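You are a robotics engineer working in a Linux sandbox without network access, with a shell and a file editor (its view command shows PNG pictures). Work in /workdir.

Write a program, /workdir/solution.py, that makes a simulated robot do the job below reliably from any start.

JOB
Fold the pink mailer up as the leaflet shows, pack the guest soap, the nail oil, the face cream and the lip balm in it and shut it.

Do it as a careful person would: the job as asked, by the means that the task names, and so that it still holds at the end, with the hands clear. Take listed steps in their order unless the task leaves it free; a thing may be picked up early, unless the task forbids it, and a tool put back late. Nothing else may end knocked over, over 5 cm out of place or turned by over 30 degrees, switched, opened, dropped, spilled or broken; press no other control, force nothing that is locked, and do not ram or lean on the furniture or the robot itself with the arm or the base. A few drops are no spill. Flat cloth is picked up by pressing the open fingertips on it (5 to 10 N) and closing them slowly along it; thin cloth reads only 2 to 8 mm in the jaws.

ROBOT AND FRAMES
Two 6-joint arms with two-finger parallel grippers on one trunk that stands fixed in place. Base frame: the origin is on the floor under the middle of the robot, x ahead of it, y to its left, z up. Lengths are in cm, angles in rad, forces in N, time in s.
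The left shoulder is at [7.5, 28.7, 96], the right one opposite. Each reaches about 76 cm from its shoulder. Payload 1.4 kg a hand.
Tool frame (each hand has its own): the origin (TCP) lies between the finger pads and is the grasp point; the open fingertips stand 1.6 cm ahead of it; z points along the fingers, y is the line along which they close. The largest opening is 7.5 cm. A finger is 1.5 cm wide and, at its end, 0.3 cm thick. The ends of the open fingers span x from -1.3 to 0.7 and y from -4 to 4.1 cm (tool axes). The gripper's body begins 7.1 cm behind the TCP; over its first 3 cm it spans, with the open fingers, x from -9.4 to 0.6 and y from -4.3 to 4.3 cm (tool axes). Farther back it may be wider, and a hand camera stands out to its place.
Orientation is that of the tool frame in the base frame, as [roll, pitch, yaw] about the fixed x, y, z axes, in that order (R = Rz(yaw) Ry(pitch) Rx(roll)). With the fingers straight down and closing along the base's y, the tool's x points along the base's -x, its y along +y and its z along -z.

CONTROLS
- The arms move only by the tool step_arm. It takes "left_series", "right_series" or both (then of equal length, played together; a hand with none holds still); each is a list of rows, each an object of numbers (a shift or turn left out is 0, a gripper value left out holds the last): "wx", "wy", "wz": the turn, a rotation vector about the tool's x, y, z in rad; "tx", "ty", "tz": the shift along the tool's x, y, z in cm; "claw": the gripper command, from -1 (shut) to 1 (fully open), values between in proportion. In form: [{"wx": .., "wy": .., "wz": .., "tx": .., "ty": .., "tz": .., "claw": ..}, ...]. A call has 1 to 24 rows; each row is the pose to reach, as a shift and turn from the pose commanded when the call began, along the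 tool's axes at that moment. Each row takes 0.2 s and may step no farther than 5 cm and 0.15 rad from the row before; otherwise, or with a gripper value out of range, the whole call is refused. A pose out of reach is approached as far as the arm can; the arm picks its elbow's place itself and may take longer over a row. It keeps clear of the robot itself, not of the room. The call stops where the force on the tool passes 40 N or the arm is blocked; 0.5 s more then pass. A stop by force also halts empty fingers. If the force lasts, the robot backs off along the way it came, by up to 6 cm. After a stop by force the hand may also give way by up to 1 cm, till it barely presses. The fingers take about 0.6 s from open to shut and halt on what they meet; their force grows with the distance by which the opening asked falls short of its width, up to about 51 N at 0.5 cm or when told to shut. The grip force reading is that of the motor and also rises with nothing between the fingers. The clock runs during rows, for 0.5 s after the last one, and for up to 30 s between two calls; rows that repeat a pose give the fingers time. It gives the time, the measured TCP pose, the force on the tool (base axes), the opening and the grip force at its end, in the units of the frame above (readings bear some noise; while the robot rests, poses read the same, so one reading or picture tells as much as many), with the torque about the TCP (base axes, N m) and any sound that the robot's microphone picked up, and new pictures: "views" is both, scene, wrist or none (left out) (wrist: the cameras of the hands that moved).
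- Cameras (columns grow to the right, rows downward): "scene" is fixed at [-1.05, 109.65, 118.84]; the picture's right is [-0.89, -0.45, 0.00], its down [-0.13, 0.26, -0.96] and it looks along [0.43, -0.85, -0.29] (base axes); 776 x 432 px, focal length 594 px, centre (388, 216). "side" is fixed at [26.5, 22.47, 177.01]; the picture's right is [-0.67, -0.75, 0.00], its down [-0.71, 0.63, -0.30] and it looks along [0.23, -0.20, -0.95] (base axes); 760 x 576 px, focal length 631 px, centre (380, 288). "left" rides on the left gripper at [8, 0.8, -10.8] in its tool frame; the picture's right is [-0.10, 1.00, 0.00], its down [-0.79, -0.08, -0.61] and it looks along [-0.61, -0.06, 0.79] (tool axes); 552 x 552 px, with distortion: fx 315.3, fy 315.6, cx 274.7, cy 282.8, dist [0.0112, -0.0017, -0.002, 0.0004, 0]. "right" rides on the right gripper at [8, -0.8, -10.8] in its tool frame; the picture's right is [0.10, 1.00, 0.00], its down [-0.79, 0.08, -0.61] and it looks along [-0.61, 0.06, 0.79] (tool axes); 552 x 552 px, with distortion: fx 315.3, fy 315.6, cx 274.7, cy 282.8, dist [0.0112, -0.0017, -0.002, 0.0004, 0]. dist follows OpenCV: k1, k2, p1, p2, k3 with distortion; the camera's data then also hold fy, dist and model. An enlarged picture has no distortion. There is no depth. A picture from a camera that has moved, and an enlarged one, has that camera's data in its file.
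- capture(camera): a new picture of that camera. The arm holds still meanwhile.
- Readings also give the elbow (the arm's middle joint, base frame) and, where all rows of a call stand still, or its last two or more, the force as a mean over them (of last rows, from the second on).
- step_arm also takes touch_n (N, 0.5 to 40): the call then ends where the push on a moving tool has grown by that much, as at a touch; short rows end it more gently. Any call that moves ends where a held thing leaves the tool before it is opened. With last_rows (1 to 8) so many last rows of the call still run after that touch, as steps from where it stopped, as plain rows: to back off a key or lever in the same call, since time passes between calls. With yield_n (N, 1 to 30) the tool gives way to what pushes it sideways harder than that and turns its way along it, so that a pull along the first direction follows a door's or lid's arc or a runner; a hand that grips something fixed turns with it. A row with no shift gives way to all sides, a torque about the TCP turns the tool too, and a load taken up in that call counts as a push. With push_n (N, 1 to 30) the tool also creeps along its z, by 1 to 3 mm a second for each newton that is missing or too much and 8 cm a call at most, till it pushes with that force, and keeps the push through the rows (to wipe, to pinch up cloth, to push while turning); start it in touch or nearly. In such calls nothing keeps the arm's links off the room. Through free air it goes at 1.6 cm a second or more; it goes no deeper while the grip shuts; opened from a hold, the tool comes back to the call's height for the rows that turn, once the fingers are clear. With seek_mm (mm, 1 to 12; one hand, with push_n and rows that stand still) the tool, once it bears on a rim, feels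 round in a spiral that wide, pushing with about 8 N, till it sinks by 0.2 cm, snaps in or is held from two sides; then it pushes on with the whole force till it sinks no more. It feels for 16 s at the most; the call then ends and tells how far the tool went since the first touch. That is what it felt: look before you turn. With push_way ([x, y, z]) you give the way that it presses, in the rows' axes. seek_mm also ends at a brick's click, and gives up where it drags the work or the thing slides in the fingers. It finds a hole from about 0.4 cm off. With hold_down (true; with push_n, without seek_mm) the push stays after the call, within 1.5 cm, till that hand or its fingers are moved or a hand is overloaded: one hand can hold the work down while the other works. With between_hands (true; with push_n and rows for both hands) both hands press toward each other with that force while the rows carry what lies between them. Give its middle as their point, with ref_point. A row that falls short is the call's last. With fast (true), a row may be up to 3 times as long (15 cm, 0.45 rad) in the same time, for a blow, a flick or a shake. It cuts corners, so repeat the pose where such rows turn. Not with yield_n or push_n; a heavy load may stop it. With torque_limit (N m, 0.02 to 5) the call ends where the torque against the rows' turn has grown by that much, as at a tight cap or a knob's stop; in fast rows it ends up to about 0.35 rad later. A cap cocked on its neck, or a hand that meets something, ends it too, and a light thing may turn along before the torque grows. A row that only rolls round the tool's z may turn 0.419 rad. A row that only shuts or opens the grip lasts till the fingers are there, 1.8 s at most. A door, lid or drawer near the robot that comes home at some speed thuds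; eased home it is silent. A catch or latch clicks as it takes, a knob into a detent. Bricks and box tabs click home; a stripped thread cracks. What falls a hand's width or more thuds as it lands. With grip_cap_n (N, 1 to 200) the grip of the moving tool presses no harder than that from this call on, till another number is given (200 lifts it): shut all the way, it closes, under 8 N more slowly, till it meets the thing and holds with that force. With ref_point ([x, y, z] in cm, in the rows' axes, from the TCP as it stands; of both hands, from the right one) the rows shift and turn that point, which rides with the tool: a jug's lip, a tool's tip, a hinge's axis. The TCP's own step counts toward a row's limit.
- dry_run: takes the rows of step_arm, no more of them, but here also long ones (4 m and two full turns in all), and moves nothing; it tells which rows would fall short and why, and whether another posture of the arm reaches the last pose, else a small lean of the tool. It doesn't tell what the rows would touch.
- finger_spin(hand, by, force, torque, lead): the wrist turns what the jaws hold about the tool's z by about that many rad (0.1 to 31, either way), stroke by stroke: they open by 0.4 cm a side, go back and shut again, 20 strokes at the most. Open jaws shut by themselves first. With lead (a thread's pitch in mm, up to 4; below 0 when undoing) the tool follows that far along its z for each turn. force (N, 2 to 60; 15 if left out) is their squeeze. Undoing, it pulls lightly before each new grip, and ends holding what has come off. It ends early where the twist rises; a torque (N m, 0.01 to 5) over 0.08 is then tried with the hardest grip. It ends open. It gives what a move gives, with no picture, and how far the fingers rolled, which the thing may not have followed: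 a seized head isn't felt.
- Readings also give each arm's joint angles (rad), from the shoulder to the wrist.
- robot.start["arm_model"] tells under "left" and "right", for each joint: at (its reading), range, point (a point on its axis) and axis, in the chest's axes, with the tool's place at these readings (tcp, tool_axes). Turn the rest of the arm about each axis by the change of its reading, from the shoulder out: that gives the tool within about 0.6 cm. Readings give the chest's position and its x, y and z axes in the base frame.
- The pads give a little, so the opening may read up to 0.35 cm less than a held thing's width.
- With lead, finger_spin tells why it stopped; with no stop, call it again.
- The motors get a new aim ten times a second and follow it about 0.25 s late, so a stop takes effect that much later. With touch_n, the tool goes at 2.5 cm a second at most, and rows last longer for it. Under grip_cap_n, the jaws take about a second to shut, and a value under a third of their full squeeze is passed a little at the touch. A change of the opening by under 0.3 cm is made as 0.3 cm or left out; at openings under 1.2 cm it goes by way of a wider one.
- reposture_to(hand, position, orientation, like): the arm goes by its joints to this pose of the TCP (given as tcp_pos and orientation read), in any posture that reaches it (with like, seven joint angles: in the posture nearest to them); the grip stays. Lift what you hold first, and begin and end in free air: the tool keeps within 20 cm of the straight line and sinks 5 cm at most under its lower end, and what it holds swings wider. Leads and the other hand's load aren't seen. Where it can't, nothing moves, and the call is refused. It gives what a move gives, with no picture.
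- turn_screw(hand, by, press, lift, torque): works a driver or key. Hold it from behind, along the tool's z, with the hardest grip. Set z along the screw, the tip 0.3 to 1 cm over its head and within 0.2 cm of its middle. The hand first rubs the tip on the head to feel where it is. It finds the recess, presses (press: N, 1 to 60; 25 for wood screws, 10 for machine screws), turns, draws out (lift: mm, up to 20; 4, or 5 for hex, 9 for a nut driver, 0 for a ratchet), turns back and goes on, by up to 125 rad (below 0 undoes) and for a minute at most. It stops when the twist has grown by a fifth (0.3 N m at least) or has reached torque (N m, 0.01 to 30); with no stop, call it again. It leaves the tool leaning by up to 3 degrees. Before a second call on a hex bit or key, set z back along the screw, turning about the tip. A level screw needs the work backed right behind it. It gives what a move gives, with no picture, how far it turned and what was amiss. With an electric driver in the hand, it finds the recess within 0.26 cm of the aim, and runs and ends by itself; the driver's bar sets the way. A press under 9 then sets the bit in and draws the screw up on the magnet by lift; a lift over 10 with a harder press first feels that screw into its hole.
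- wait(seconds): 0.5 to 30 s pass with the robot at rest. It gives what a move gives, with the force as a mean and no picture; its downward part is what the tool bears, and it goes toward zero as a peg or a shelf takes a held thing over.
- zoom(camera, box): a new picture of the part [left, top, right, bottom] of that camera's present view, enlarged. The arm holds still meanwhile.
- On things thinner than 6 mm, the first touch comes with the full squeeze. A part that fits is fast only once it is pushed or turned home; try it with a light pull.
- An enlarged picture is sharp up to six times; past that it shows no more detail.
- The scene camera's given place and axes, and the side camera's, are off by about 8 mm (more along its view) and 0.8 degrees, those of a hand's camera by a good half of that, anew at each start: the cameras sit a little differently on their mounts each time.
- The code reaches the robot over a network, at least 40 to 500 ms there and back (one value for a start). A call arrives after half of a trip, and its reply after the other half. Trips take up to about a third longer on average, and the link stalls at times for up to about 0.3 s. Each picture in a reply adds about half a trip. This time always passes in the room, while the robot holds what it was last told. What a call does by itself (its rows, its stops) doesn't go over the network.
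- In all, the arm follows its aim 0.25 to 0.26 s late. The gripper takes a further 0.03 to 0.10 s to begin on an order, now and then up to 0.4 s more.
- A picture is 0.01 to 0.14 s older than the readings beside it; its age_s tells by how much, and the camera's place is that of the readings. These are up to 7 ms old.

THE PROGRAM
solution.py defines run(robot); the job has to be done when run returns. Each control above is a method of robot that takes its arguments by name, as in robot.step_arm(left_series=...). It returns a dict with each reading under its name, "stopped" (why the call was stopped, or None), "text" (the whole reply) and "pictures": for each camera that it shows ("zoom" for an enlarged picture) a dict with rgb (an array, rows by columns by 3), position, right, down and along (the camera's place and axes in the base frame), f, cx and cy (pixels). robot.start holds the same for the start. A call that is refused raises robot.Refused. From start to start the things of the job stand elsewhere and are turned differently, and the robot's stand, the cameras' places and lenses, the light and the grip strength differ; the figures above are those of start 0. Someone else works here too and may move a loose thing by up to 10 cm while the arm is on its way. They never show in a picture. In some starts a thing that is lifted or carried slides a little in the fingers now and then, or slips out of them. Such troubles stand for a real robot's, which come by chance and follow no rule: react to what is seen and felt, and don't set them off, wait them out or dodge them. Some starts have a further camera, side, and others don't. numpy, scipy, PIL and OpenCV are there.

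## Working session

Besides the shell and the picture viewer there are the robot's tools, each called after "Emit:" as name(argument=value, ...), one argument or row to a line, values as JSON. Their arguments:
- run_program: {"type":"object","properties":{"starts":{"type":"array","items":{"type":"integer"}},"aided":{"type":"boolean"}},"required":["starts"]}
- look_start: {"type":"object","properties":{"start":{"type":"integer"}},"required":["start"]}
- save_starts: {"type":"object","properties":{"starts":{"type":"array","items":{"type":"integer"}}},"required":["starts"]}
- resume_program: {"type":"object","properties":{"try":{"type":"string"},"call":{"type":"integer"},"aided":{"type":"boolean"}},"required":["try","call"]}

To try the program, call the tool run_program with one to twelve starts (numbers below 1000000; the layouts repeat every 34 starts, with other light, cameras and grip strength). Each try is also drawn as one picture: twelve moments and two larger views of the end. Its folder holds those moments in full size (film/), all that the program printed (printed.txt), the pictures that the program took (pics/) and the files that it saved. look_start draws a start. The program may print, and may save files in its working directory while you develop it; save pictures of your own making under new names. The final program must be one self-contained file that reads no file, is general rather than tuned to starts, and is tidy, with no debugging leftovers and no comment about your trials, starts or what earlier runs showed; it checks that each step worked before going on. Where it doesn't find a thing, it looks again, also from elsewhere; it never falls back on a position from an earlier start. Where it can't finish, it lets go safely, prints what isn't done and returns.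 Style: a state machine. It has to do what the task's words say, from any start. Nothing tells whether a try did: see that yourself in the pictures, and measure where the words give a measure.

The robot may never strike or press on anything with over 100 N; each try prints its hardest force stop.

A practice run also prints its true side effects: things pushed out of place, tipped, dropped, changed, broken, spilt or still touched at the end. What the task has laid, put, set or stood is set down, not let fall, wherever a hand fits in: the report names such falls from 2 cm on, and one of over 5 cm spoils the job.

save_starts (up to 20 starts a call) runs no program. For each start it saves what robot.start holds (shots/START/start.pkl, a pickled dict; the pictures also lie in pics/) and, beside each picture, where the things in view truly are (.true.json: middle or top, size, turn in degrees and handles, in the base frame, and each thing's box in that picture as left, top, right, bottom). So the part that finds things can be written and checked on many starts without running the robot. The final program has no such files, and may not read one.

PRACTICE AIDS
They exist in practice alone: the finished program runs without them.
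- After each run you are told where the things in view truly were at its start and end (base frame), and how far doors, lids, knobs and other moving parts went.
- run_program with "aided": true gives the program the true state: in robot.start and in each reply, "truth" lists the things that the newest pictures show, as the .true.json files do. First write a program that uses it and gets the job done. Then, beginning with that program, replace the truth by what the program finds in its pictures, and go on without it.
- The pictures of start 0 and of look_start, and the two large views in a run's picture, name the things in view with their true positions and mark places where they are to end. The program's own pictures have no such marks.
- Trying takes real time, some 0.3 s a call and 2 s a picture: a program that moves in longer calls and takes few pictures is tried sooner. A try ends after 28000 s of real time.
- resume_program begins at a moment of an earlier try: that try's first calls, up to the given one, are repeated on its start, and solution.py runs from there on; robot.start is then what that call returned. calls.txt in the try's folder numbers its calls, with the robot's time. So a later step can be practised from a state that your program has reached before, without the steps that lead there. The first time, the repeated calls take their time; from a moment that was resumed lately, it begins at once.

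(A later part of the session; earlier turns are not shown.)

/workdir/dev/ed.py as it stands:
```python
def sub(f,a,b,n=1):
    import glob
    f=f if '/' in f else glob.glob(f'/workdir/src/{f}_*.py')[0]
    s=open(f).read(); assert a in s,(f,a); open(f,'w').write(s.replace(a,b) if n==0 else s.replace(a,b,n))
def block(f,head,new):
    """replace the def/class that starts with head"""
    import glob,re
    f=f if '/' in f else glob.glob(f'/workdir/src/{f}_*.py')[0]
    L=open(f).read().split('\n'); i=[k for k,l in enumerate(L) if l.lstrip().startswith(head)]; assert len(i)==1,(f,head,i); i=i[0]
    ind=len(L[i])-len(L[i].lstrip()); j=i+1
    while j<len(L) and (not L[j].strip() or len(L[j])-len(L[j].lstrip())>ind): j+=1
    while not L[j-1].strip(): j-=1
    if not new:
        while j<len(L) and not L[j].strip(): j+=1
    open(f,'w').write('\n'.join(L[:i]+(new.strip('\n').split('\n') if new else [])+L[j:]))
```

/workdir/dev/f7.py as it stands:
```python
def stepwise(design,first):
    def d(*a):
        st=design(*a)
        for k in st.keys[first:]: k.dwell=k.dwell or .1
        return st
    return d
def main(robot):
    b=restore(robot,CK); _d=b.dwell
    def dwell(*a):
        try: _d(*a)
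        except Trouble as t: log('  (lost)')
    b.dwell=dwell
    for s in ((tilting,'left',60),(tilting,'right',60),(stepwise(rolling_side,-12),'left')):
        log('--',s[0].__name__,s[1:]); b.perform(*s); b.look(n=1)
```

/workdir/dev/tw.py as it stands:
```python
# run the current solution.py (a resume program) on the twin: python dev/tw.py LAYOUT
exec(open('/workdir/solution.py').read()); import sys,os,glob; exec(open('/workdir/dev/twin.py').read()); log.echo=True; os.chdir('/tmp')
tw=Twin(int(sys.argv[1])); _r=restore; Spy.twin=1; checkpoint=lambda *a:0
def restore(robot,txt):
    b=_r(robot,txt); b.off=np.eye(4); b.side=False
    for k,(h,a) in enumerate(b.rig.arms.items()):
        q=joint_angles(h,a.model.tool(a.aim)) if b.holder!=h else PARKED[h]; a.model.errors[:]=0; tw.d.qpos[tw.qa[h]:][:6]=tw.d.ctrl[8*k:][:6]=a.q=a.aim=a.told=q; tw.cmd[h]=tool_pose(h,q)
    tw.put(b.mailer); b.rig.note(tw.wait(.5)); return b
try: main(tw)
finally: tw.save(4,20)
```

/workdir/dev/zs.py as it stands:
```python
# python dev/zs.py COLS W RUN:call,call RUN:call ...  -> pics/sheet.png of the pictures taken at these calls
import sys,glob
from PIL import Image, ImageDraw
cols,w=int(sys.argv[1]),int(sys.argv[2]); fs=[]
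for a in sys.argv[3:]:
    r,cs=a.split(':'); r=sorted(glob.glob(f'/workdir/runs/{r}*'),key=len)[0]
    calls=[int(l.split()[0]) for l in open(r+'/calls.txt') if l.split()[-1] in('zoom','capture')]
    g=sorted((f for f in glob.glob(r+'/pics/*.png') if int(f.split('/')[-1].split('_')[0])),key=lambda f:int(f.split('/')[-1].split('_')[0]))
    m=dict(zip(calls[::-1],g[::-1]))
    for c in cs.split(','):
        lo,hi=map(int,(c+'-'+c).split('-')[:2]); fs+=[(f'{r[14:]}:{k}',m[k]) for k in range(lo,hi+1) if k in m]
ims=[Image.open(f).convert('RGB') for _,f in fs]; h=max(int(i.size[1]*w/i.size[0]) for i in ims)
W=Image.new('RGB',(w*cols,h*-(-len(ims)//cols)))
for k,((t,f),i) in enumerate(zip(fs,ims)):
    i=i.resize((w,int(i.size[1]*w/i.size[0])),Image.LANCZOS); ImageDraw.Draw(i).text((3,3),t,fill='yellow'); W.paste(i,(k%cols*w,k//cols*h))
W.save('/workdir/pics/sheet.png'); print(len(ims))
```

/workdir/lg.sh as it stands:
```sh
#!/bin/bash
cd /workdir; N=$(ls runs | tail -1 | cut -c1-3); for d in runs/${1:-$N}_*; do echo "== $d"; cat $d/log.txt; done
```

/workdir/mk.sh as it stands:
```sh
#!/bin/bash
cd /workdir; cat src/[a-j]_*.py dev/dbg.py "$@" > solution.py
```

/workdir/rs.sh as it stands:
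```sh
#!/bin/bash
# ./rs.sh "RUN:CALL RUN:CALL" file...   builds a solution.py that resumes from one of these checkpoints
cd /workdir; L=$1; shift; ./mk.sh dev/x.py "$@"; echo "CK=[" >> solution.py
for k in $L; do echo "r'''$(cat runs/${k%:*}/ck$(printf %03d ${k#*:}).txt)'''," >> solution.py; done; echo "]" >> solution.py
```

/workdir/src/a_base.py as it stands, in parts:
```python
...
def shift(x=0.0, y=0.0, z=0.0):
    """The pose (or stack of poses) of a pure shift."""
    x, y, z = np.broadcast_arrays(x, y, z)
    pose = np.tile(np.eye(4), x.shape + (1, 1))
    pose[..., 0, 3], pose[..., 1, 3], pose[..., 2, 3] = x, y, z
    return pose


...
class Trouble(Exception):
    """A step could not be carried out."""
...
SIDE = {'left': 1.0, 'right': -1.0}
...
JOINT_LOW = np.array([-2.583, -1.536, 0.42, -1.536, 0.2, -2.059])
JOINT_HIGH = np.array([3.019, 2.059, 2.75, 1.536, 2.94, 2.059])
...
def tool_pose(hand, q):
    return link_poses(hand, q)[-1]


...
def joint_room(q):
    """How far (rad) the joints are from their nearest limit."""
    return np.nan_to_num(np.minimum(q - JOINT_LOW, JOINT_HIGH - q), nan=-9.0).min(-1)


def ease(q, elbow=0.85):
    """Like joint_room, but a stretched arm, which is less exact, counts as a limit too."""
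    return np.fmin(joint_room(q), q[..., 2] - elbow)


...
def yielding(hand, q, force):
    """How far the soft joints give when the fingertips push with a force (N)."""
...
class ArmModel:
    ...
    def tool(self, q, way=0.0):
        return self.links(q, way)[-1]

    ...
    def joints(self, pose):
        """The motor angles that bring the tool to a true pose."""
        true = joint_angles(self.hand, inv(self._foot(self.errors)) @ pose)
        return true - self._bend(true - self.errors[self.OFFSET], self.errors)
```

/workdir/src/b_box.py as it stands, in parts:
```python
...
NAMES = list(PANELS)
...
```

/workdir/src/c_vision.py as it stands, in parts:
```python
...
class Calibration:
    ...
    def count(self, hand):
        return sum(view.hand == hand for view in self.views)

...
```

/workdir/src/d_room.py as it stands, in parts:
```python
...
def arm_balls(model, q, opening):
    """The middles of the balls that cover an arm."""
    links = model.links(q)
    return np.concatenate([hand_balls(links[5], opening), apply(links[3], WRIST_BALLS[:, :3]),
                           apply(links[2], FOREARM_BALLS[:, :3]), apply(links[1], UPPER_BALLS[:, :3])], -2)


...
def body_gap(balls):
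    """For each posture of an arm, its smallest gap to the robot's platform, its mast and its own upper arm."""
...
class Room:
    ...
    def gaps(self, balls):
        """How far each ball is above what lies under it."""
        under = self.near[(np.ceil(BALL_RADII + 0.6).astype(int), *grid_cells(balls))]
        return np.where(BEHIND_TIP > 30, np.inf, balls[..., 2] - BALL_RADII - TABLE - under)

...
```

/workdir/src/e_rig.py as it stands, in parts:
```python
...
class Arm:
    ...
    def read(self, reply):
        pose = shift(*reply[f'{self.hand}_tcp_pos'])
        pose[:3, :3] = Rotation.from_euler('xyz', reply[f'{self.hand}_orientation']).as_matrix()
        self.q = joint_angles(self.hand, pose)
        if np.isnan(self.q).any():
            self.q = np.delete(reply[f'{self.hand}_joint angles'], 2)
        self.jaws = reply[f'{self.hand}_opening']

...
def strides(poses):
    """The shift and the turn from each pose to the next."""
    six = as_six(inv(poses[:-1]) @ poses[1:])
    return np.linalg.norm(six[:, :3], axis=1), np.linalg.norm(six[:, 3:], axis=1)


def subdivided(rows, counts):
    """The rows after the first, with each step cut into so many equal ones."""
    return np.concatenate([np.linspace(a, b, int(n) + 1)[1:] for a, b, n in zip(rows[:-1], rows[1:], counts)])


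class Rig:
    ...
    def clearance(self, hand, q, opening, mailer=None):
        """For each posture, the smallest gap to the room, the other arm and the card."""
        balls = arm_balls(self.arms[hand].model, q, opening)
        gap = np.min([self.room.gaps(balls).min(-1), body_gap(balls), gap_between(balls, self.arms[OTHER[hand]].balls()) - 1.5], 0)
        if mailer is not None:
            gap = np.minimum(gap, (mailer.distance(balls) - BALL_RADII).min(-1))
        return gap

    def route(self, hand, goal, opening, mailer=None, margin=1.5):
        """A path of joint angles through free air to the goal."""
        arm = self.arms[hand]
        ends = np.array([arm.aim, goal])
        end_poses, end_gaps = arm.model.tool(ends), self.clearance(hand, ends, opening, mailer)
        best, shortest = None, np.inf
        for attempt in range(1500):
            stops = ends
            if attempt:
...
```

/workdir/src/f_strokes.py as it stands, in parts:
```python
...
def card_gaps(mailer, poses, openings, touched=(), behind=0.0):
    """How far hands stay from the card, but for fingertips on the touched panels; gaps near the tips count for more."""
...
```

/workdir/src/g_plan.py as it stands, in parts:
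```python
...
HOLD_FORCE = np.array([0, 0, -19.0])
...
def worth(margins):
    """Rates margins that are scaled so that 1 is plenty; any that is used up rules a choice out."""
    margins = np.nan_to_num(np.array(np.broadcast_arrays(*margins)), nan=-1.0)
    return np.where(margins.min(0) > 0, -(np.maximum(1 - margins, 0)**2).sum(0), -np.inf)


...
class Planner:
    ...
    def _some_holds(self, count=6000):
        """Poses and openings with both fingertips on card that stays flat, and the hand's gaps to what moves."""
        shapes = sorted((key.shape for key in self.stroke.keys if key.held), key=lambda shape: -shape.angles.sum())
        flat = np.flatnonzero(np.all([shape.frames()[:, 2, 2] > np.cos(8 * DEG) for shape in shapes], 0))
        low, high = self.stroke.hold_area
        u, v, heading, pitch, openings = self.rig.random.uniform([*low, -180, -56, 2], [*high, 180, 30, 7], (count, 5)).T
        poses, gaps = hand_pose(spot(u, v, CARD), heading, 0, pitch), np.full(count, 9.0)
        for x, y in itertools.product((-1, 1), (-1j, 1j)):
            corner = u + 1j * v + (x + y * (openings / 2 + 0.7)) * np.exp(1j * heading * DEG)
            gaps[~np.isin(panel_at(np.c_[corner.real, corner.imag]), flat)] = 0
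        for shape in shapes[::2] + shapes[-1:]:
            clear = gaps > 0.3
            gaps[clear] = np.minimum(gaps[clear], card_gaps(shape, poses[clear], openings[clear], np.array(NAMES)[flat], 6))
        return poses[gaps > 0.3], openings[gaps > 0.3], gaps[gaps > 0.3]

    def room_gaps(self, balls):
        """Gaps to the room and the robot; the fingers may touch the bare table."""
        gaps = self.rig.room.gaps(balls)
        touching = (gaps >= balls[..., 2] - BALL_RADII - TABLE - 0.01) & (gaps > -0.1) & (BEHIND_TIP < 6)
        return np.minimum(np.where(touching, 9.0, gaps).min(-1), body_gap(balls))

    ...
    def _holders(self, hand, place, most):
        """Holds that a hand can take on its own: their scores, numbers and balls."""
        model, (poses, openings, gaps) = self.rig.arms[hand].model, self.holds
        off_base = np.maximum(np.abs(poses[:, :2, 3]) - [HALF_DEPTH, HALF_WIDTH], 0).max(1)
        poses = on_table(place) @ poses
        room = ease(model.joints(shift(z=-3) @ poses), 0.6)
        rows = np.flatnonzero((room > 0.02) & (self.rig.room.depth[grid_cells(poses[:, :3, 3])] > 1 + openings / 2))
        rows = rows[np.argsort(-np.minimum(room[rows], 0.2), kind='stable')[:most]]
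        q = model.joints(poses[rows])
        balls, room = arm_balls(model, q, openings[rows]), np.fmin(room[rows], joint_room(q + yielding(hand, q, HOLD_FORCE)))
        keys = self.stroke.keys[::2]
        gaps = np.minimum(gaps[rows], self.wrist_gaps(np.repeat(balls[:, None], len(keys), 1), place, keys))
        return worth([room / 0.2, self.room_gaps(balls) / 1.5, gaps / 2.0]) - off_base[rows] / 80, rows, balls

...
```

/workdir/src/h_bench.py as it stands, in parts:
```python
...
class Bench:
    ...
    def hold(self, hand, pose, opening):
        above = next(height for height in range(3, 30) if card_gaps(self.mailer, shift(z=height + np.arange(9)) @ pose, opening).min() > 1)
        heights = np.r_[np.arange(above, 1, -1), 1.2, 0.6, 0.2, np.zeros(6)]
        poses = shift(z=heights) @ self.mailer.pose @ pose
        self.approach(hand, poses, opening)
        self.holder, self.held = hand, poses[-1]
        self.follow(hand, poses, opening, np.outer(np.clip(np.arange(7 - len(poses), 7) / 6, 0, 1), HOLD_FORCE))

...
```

```bash
cd /workdir && python - <<'E'
exec(open('dev/ed.py').read())
block('e','def route','''
    def detour(self, hand, ends, size):
        """Random postures between two ends: the hand draws back from each, and swings out by about this much."""
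        model = self.arms[hand].model
        up, back = self.random.uniform(0, [[8], [10]], (2, 2)) * self.random.integers(0, 2, (2, 2))
        drawn = shift(z=up) @ model.tool(ends) @ shift(z=-back)
        near = model.joints(drawn)
        far = model.joints(shift(*size * (self.random.normal(0, 6, (2, 3)) + [-5, 3 * SIDE[hand], 7]).T) @ drawn)
        far = far + self.random.uniform(0, 0.4) * (far[::-1] - far) * self.random.integers(0, 2, (2, 1))
        vias = np.r_[near[:1], far, near[1:]]
        return np.r_[ends[:1], np.clip(vias[np.isfinite(vias).all(1)], JOINT_LOW + 0.06, JOINT_HIGH - 0.06), ends[1:]]

    def route(self, hand, goal, opening, mailer=None, margin=1.5):
        """A path of joint angles through free air to the goal."""
        if joint_room(goal) < 0:
            raise Trouble(f'the {hand} arm cannot reach')
        ends = np.array([self.arms[hand].aim, goal])
        end_gaps = self.clearance(hand, ends, opening, mailer)
        best, shortest, attempts = None, np.inf, 1500
        for attempt in itertools.takewhile(lambda count: count < attempts, itertools.count()):
            stops = self.detour(hand, ends, self.random.uniform(0, min(0.4 + attempt / 40, 1.8))) if attempt else ends
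            fine = np.r_[stops[:1], subdivided(stops, [12] * (len(stops) - 1))]
            far, turned = strides(tool_pose(hand, fine))
            time = np.r_[0, np.cumsum(np.maximum(far / 3.0, turned / 0.11) + 1e-6)]
            if time[-1] < shortest:
                ticks = np.linspace(0, time[-1], 2 * int(np.ceil(time[-1])) + 1)
                path = np.array([np.interp(ticks, time, column) for column in fine.T]).T
                needed = np.minimum(margin, np.minimum(end_gaps[0] + 0.3 * ticks, end_gaps[1] + 0.3 * ticks[::-1]) - 0.3)
                if (self.clearance(hand, path, opening, mailer) >= needed).all():
                    best, shortest, attempts = path[2::2], time[-1], min(attempts, attempt + 25 * bool(attempt))
        if best is None:
            raise Trouble(f'the {hand} arm finds no free way')
        return best
''')
sub('h',"""        above = next(height for height in range(3, 30) if card_gaps(self.mailer, shift(z=height + np.arange(9)) @ pose, opening).min() > 1)
        heights = np.r_[np.arange(above, 1, -1), 1.2, 0.6, 0.2, np.zeros(6)]
        poses = shift(z=heights) @""","""        poses = shift(z=np.r_[3, 2, 1.2, 0.6, 0.2, np.zeros(6)]) @""")
sub('g',"""        for shape in shapes[::2] + shapes[-1:]:
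            clear = gaps > 0.3
            gaps[clear] = np.minimum(gaps[clear], card_gaps(shape, poses[clear], openings[clear], np.array(NAMES)[flat], 6))""","""        for shape, height in [(shape, 0) for shape in shapes[::2]] + [(self.stroke.mailer, 0), (self.stroke.mailer, 3)]:
            clear = gaps > 0.3
            gaps[clear] = np.minimum(gaps[clear], card_gaps(shape, shift(z=height) @ poses[clear], openings[clear], np.array(NAMES)[flat], 6))""")
sub('g',"""        room = ease(model.joints(shift(z=-3) @ poses), 0.6)
""","""        room = np.minimum(*(ease(model.joints(shift(z=height) @ poses), 0.6) for height in (-3, 3)))
""")
sub('g',"""        balls, room = arm_balls(model, q, openings[rows]), np.fmin(room[rows], joint_room(q + yielding(hand, q, HOLD_FORCE)))
""","""        told = q + yielding(hand, q, HOLD_FORCE)
        balls, room = arm_balls(model, q, openings[rows]), np.fmin(room[rows], joint_room(told))
""")
sub('g',"""        return worth([room / 0.2, self.room_gaps(balls) / 1.5, gaps / 2.0]) - off_base""","""        margins = [room / 0.2, self.room_gaps(balls) / 1.5, gaps / 2.0, (body_gap(arm_balls(model, told, openings[rows])) - 0.5) / 2.5]
        return worth(margins) - off_base""")
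E
sed -i "s/for s in ((tilting,'left',60),(tilting,'right',60),(stepwise(rolling_side,-12),'left')):/for s in ((stepwise(rolling_side,-12),'left'),):/" dev/f7.py; cat runs/035_start2/calls.txt | tail -1;  ./rs.sh "035_start2:30" dev/f7.py && time timeout 550 python dev/tw.py 4 2>&1 | grep -v 'track\|CHECK' | cut -c1-200 | sed 's/front=.*lbe=[0-9]*//' | tail -22
```

```text
292 657.0 s capture
-- d ('left',)
   plan left -1.01 [-0.5,21.8,4.2] up[-5,4,8] cam[-9,-2,-4] hold [-0.3,-5.0,0.5] up[-3,-5,8] cam[-4,-7,-6] 2.1 call 0
      7 l (42.23 26.66 -6.9)  lo=50 lt=10 li=8 rfe=98 rbe=97 ro=28 err [0.1 1.6 0. ] F [ 0.9 -2.5 -0.6] jaw 2.26
      9 l (42.23 26.65 -6.9)  lo=63 lt=9 li=7 rfe=98 rbe=97 ro=28 err [0.2 1.6 0.2] F [ 1.1 -2.7 -1.3] jaw 3.62
      11 l (42.23 26.65 -6.9)  lo=76 lt=9 li=7 rfe=98 rbe=97 ro=28 err [0.2 1.4 0.4] F [ 1.2 -2.5 -1.7] jaw 4.99
      13 l (42.23 26.65 -6.9)  lo=94 lt=12 li=9 rfe=98 rbe=97 ro=28 err [0.5 1.1 0.9] F [ 1.9 -2.  -4.3] jaw 4.99
      15 l (42.23 26.65 -6.9)  lo=94 lt=50 li=13 rfe=98 rbe=97 ro=28 err [0.7 0.3 1.3] F [ 1.9 -0.9 -5.5] jaw 5.0
      17 l (42.23 26.65 -6.9)  lo=94 lt=67 li=21 rfe=98 rbe=97 ro=28 err [0.9 0.1 1.5] F [ 2.7 -0.  -7.5] jaw 5.0
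      19 l (42.24 26.65 -6.9)  lo=92 lt=66 li=49 rfe=98 rbe=97 ro=28 err [ 1.1 -0.   1.6] F [ 3.1  1.1 -8.5] jaw 4.6
      21 l (42.24 26.65 -7.0)  lo=87 lt=66 li=74 rfe=98 rbe=97 ro=28 err [ 1.3 -0.3  1.7] F [ 2.8  1.6 -8.4] jaw 3.03
      23 l (42.25 26.65 -7.0)  lo=88 lt=60 li=114 rfe=98 rbe=97 ro=28 err [1.4 0.1 1.8] F [ 2.9  1.2 -8.8] jaw 1.14
      25 l (42.25 26.65 -7.0)  lo=90 lt=47 li=133 rfe=98 rbe=97 ro=28 err [1.4 0.1 1.8] F [ 2.7  1.1 -8.5] jaw 0.68
      28 l (42.25 26.65 -7.0)  lo=86 lt=53 li=95 rfe=98 rbe=97 ro=28 err [ 1.5 -0.4  1. ] F [-0.1  1.6 -3.4] jaw 4.01
      30 l (42.23 26.65 -6.9)  lo=50 lt=40 li=68 rfe=98 rbe=97 ro=28 err [0.  0.  0.1] F [ 0.1  0.2 -0.5] jaw 4.0
39s  true (42.23 26.65 -6.9)  lo=50 lt=40 li=68 rfe=98 rbe=97 ro=28 | est  
     fit (-0.09 0.13 -0.2) 
real	0m9.023s
user	0m10.333s
sys	0m0.361s
```

Emit:
resume_program(
  try="035_start2",
  call=292,
  aided=true,
)

```text
start 2: the program ran to its end; ended at 708 s after 33 calls; force stops 0; side effects: gift is still touched; picture: runs/036_start2/film.png
truly, at the start (base frame, cm): pink mailer middle [42.3, 26.3, 74.1], turned -96.0 degrees; guest soap middle [40.2, -17.2, 75.6], turned 58.0 degrees; pink mailer inside top [42.7, 26.3, 74.3], turned -96.0 degrees; nail oil middle [53.1, -15.4, 75.8], turned 58.0 degrees; face cream middle [44.7, -9.9, 75.9], turned 58.0 degrees; lip balm middle [48.5, -22.8, 75.4], turned 58.0 degrees; pink mailer right front ear middle [32.8, 15.8, 74.1], turned to -0.0 degrees (shut 90.0, open 0.0); pink mailer right wall top middle [40.7, 10.9, 74.1], turned to 0.0 degrees (shut 90.0, open 0.0); pink mailer right inner wall middle [40.4, 7.7, 74.1], turned to 0.0 degrees (shut 90.0, open 0.0); pink mailer right outer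 wall middle [41.1, 14.1, 74.1], turned to -0.0 degrees (shut 90.0, open 0.0); pink mailer front wall middle [33.9, 27.2, 74.1], turned to 0.0 degrees (shut 90.0, open 0.0); pink mailer right back ear middle [49.5, 14.0, 74.1], turned to 0.0 degrees (shut 90.0, open 0.0); pink mailer back wall middle [50.9, 25.4, 74.1], turned to -0.0 degrees (shut 90.0, open 0.0); pink mailer right lid wing middle [58.2, 14.2, 74.1], turned to 0.0 degrees (shut 90.0, open 0.0); pink mailer left front ear middle [35.2, 38.6, 74.1], turned to -0.0 degrees (shut 90.0, open 0.0); pink mailer left outer wall middle [43.6, 38.5, 74.1], turned to -0.0 degrees (shut 90.0, open 0.0)
truly, at the end (base frame, cm): pink mailer middle [42.5, 26.1, 74.1], turned -98.0 degrees; guest soap middle [40.2, -17.2, 75.6], turned 58.0 degrees; pink mailer inside top [42.9, 26.1, 74.3], turned -98.0 degrees; nail oil middle [53.1, -15.4, 75.8], turned 58.0 degrees; face cream middle [44.7, -9.9, 75.9], turned 58.0 degrees; lip balm middle [48.5, -22.8, 75.4], turned 58.0 degrees; pink mailer right front ear middle [37.3, 18.1, 77.5], turned to 98.2 degrees (shut 90.0, open 0.0); pink mailer right outer wall middle [40.9, 14.3, 75.5], turned to 28.3 degrees (shut 90.0, open 0.0); pink mailer right back ear middle [45.6, 16.9, 77.6], turned to 96.6 degrees (shut 90.0, open 0.0); pink mailer front wall middle [36.1, 27.0, 76.9], turned to 73.1 degrees (shut 90.0, open 0.0); pink mailer right wall top middle [40.6, 11.5, 77.1], turned to 1.2 degrees (shut 90.0, open 0.0); pink mailer back wall middle [49.1, 25.2, 76.9], turned to 70.1 degrees (shut 90.0, open 0.0); pink mailer right inner wall middle [40.2, 8.8, 78.7], turned to 1.3 degrees (shut 90.0, open 0.0); pink mailer right lid wing middle [47.6, 15.0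, 85.1], turned to 1.1 degrees (shut 90.0, open 0.0); pink mailer lid middle [49.0, 25.2, 85.0], turned to 30.9 degrees (shut 90.0, open 0.0); pink mailer left front ear middle [39.7, 35.6, 77.5], turned to 89.7 degrees (shut 90.0, open 0.0)
truly, parts that move: pink mailer right front ear turns from 90 (shut) to 0 (open) degrees: -0 at the start, -0 to 99 on the way, 98.2 at the end; pink mailer right wall top turns from 90 (shut) to 0 (open) degrees: 0 at the start, -0.2 to 2.7 on the way, 1.2 at the end; pink mailer right inner wall turns from 90 (shut) to 0 (open) degrees: 0 at the start, 0 to 1.3 on the way, 1.3 at the end; pink mailer right outer wall turns from 90 (shut) to 0 (open) degrees: -0 at the start, -0 to 55.6 on the way, 28.3 at the end; pink mailer front wall turns from 90 (shut) to 0 (open) degrees: 0 at the start, 0 to 81.9 on the way, 73.1 at the end; pink mailer right back ear turns from 90 (shut) to 0 (open) degrees: 0 at the start, 0 to 97.6 on the way, 96.6 at the end; pink mailer back wall turns from 90 (shut) to 0 (open) degrees: -0 at the start, -0 to 70.1 on the way, 70.1 at the end; pink mailer right lid wing turns from 90 (shut) to 0 (open) degrees: 0 at the start, 0 to 1.1 on the way, 1.1 at the end
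```

```bash
cd /workdir; ./lg.sh | grep -v 'track' | cut -c1-200; python dev/zs.py 4 460 036:293-330
```

```text
== runs/036_start2
-- d ('left',)
   plan left -1.02 [-0.5,21.8,4.2] up[-5,4,8] cam[-9,-2,-4] hold [-0.3,-5.0,0.5] up[-3,-5,8] cam[-4,-7,-6] 2.1 call 0
      8 l (42.50 26.12 -7.3) front=79 back=69 lo=58 lt=6 li=5 rfe=98 rbe=97 ro=28 err [ 0.2  0.5 -0.1] F [-0.2 -0.5  0.1] jaw 2.27
      10 l (42.50 26.12 -7.3) front=79 back=69 lo=71 lt=6 li=5 rfe=98 rbe=97 ro=28 err [ 0.2  0.6 -0.1] F [-0.3 -0.8 -0. ] jaw 3.61
      12 l (42.51 26.12 -7.3) front=79 lfe=96 lo=83 lt=6 li=5 rfe=98 rbe=97 ro=28 err [0.1 0.5 0.1] F [ 0.2 -0.8 -0.2] jaw 5.0
      14 l (42.51 26.12 -7.3) front=79 lfe=118 lbe=102 lo=94 lt=15 li=12 rfe=98 rbe=97 ro=28 err [0.2 0.9 0.4] F [ 0.5 -1.5 -1.3] jaw 4.99
      16 l (42.51 26.12 -7.3) front=79 lfe=112 lbe=109 lo=94 lt=60 li=14 rfe=98 rbe=97 ro=28 err [0.3 0.4 0.5] F [ 0.9 -0.7 -1.6] jaw 5.0
      18 l (42.51 26.12 -7.3) front=78 lfe=126 lbe=111 lo=96 lt=50 li=48 rfe=98 rbe=97 ro=28 err [0.3 0.3 1. ] F [ 1.9 -0.5 -5.6] jaw 5.0
      20 l (42.51 26.12 -7.3) front=78 lfe=127 lbe=112 lo=97 lt=44 li=59 rfe=98 rbe=97 ro=28 err [ 0.5 -0.1  2. ] F [  6.4   1.4 -14. ] jaw 4.7
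      22 l (42.51 26.14 -7.4) front=76 lfe=119 lbe=111 lo=96 lt=26 li=83 rfe=98 rbe=97 ro=28 err [ 0.5 -1.   2.8] F [  9.    2.5 -19.6] jaw 3.14
  (lost)
      24 l (42.51 26.14 -7.4) front=73 lfe=100 lbe=98 lo=93 lt=-5 li=120 rfe=98 rbe=97 ro=28 err [ 0.5 -1.1  3.1] F [  9.8   2.7 -21.4] jaw 2.49
  (lost)
      26 l (42.51 26.14 -7.4) front=73 lfe=90 lbe=90 lo=90 lt=10 li=120 rfe=98 rbe=97 ro=28 err [ 0.6 -0.5  3. ] F [  9.8   2.3 -21.4] jaw 1.88
  (lost)
      28 l (42.51 26.14 -7.4) front=73 lfe=90 lbe=89 lo=89 lt=22 li=109 rfe=98 rbe=97 ro=28 err [ 1.5 -0.9  1.6] F [ 2.2  2.7 -8.6] jaw 4.05
      30 l (42.51 26.14 -7.4) front=73 lfe=90 lbe=88 lo=55 lt=15 li=66 rfe=98 rbe=97 ro=28 err [-0.  -0.5 -0. ] F [-0.4  1.  -0.1] jaw 4.04
708s  true (42.28 26.66 -7.1) front=73 lfe=90 lbe=88 lo=55 lt=15 li=66 rfe=98 rbe=97 ro=28 | est back=71 lid=31 
     fit (0.03 0.04 0.1) 
CHECKPOINT 33 
15
```

View /workdir/pics/sheet.png

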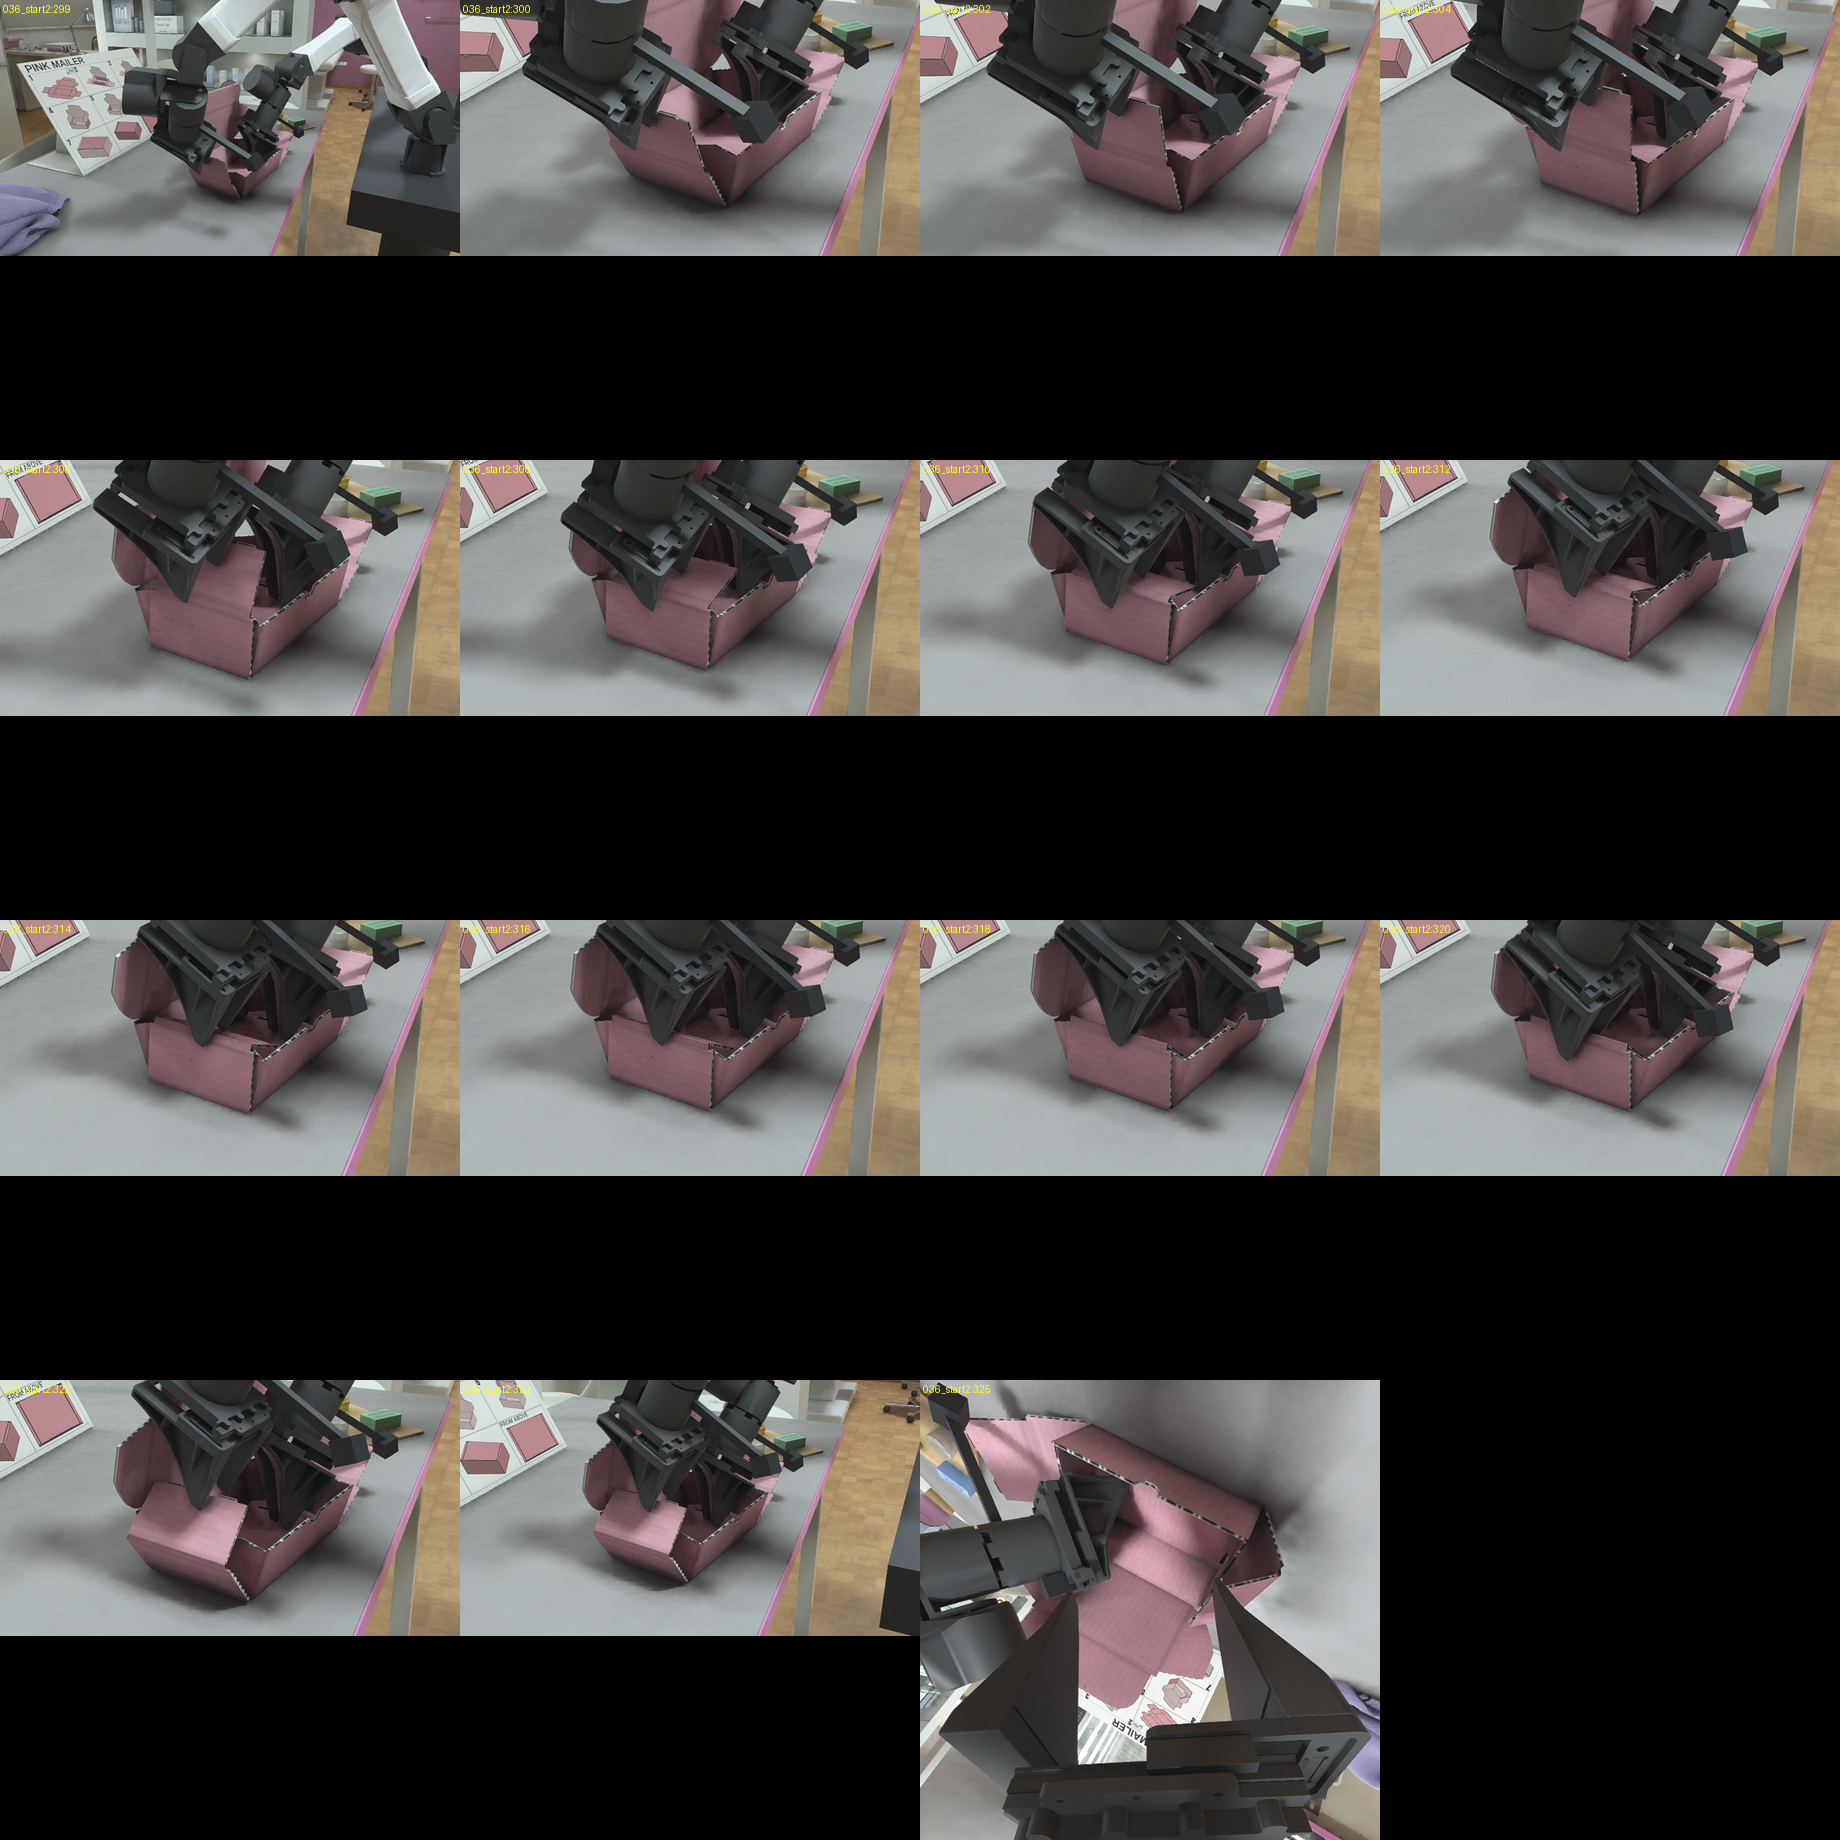

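```bash
cd /workdir
python dev/zs.py 2 776 036:310,312,314,318
```

```text
4
```

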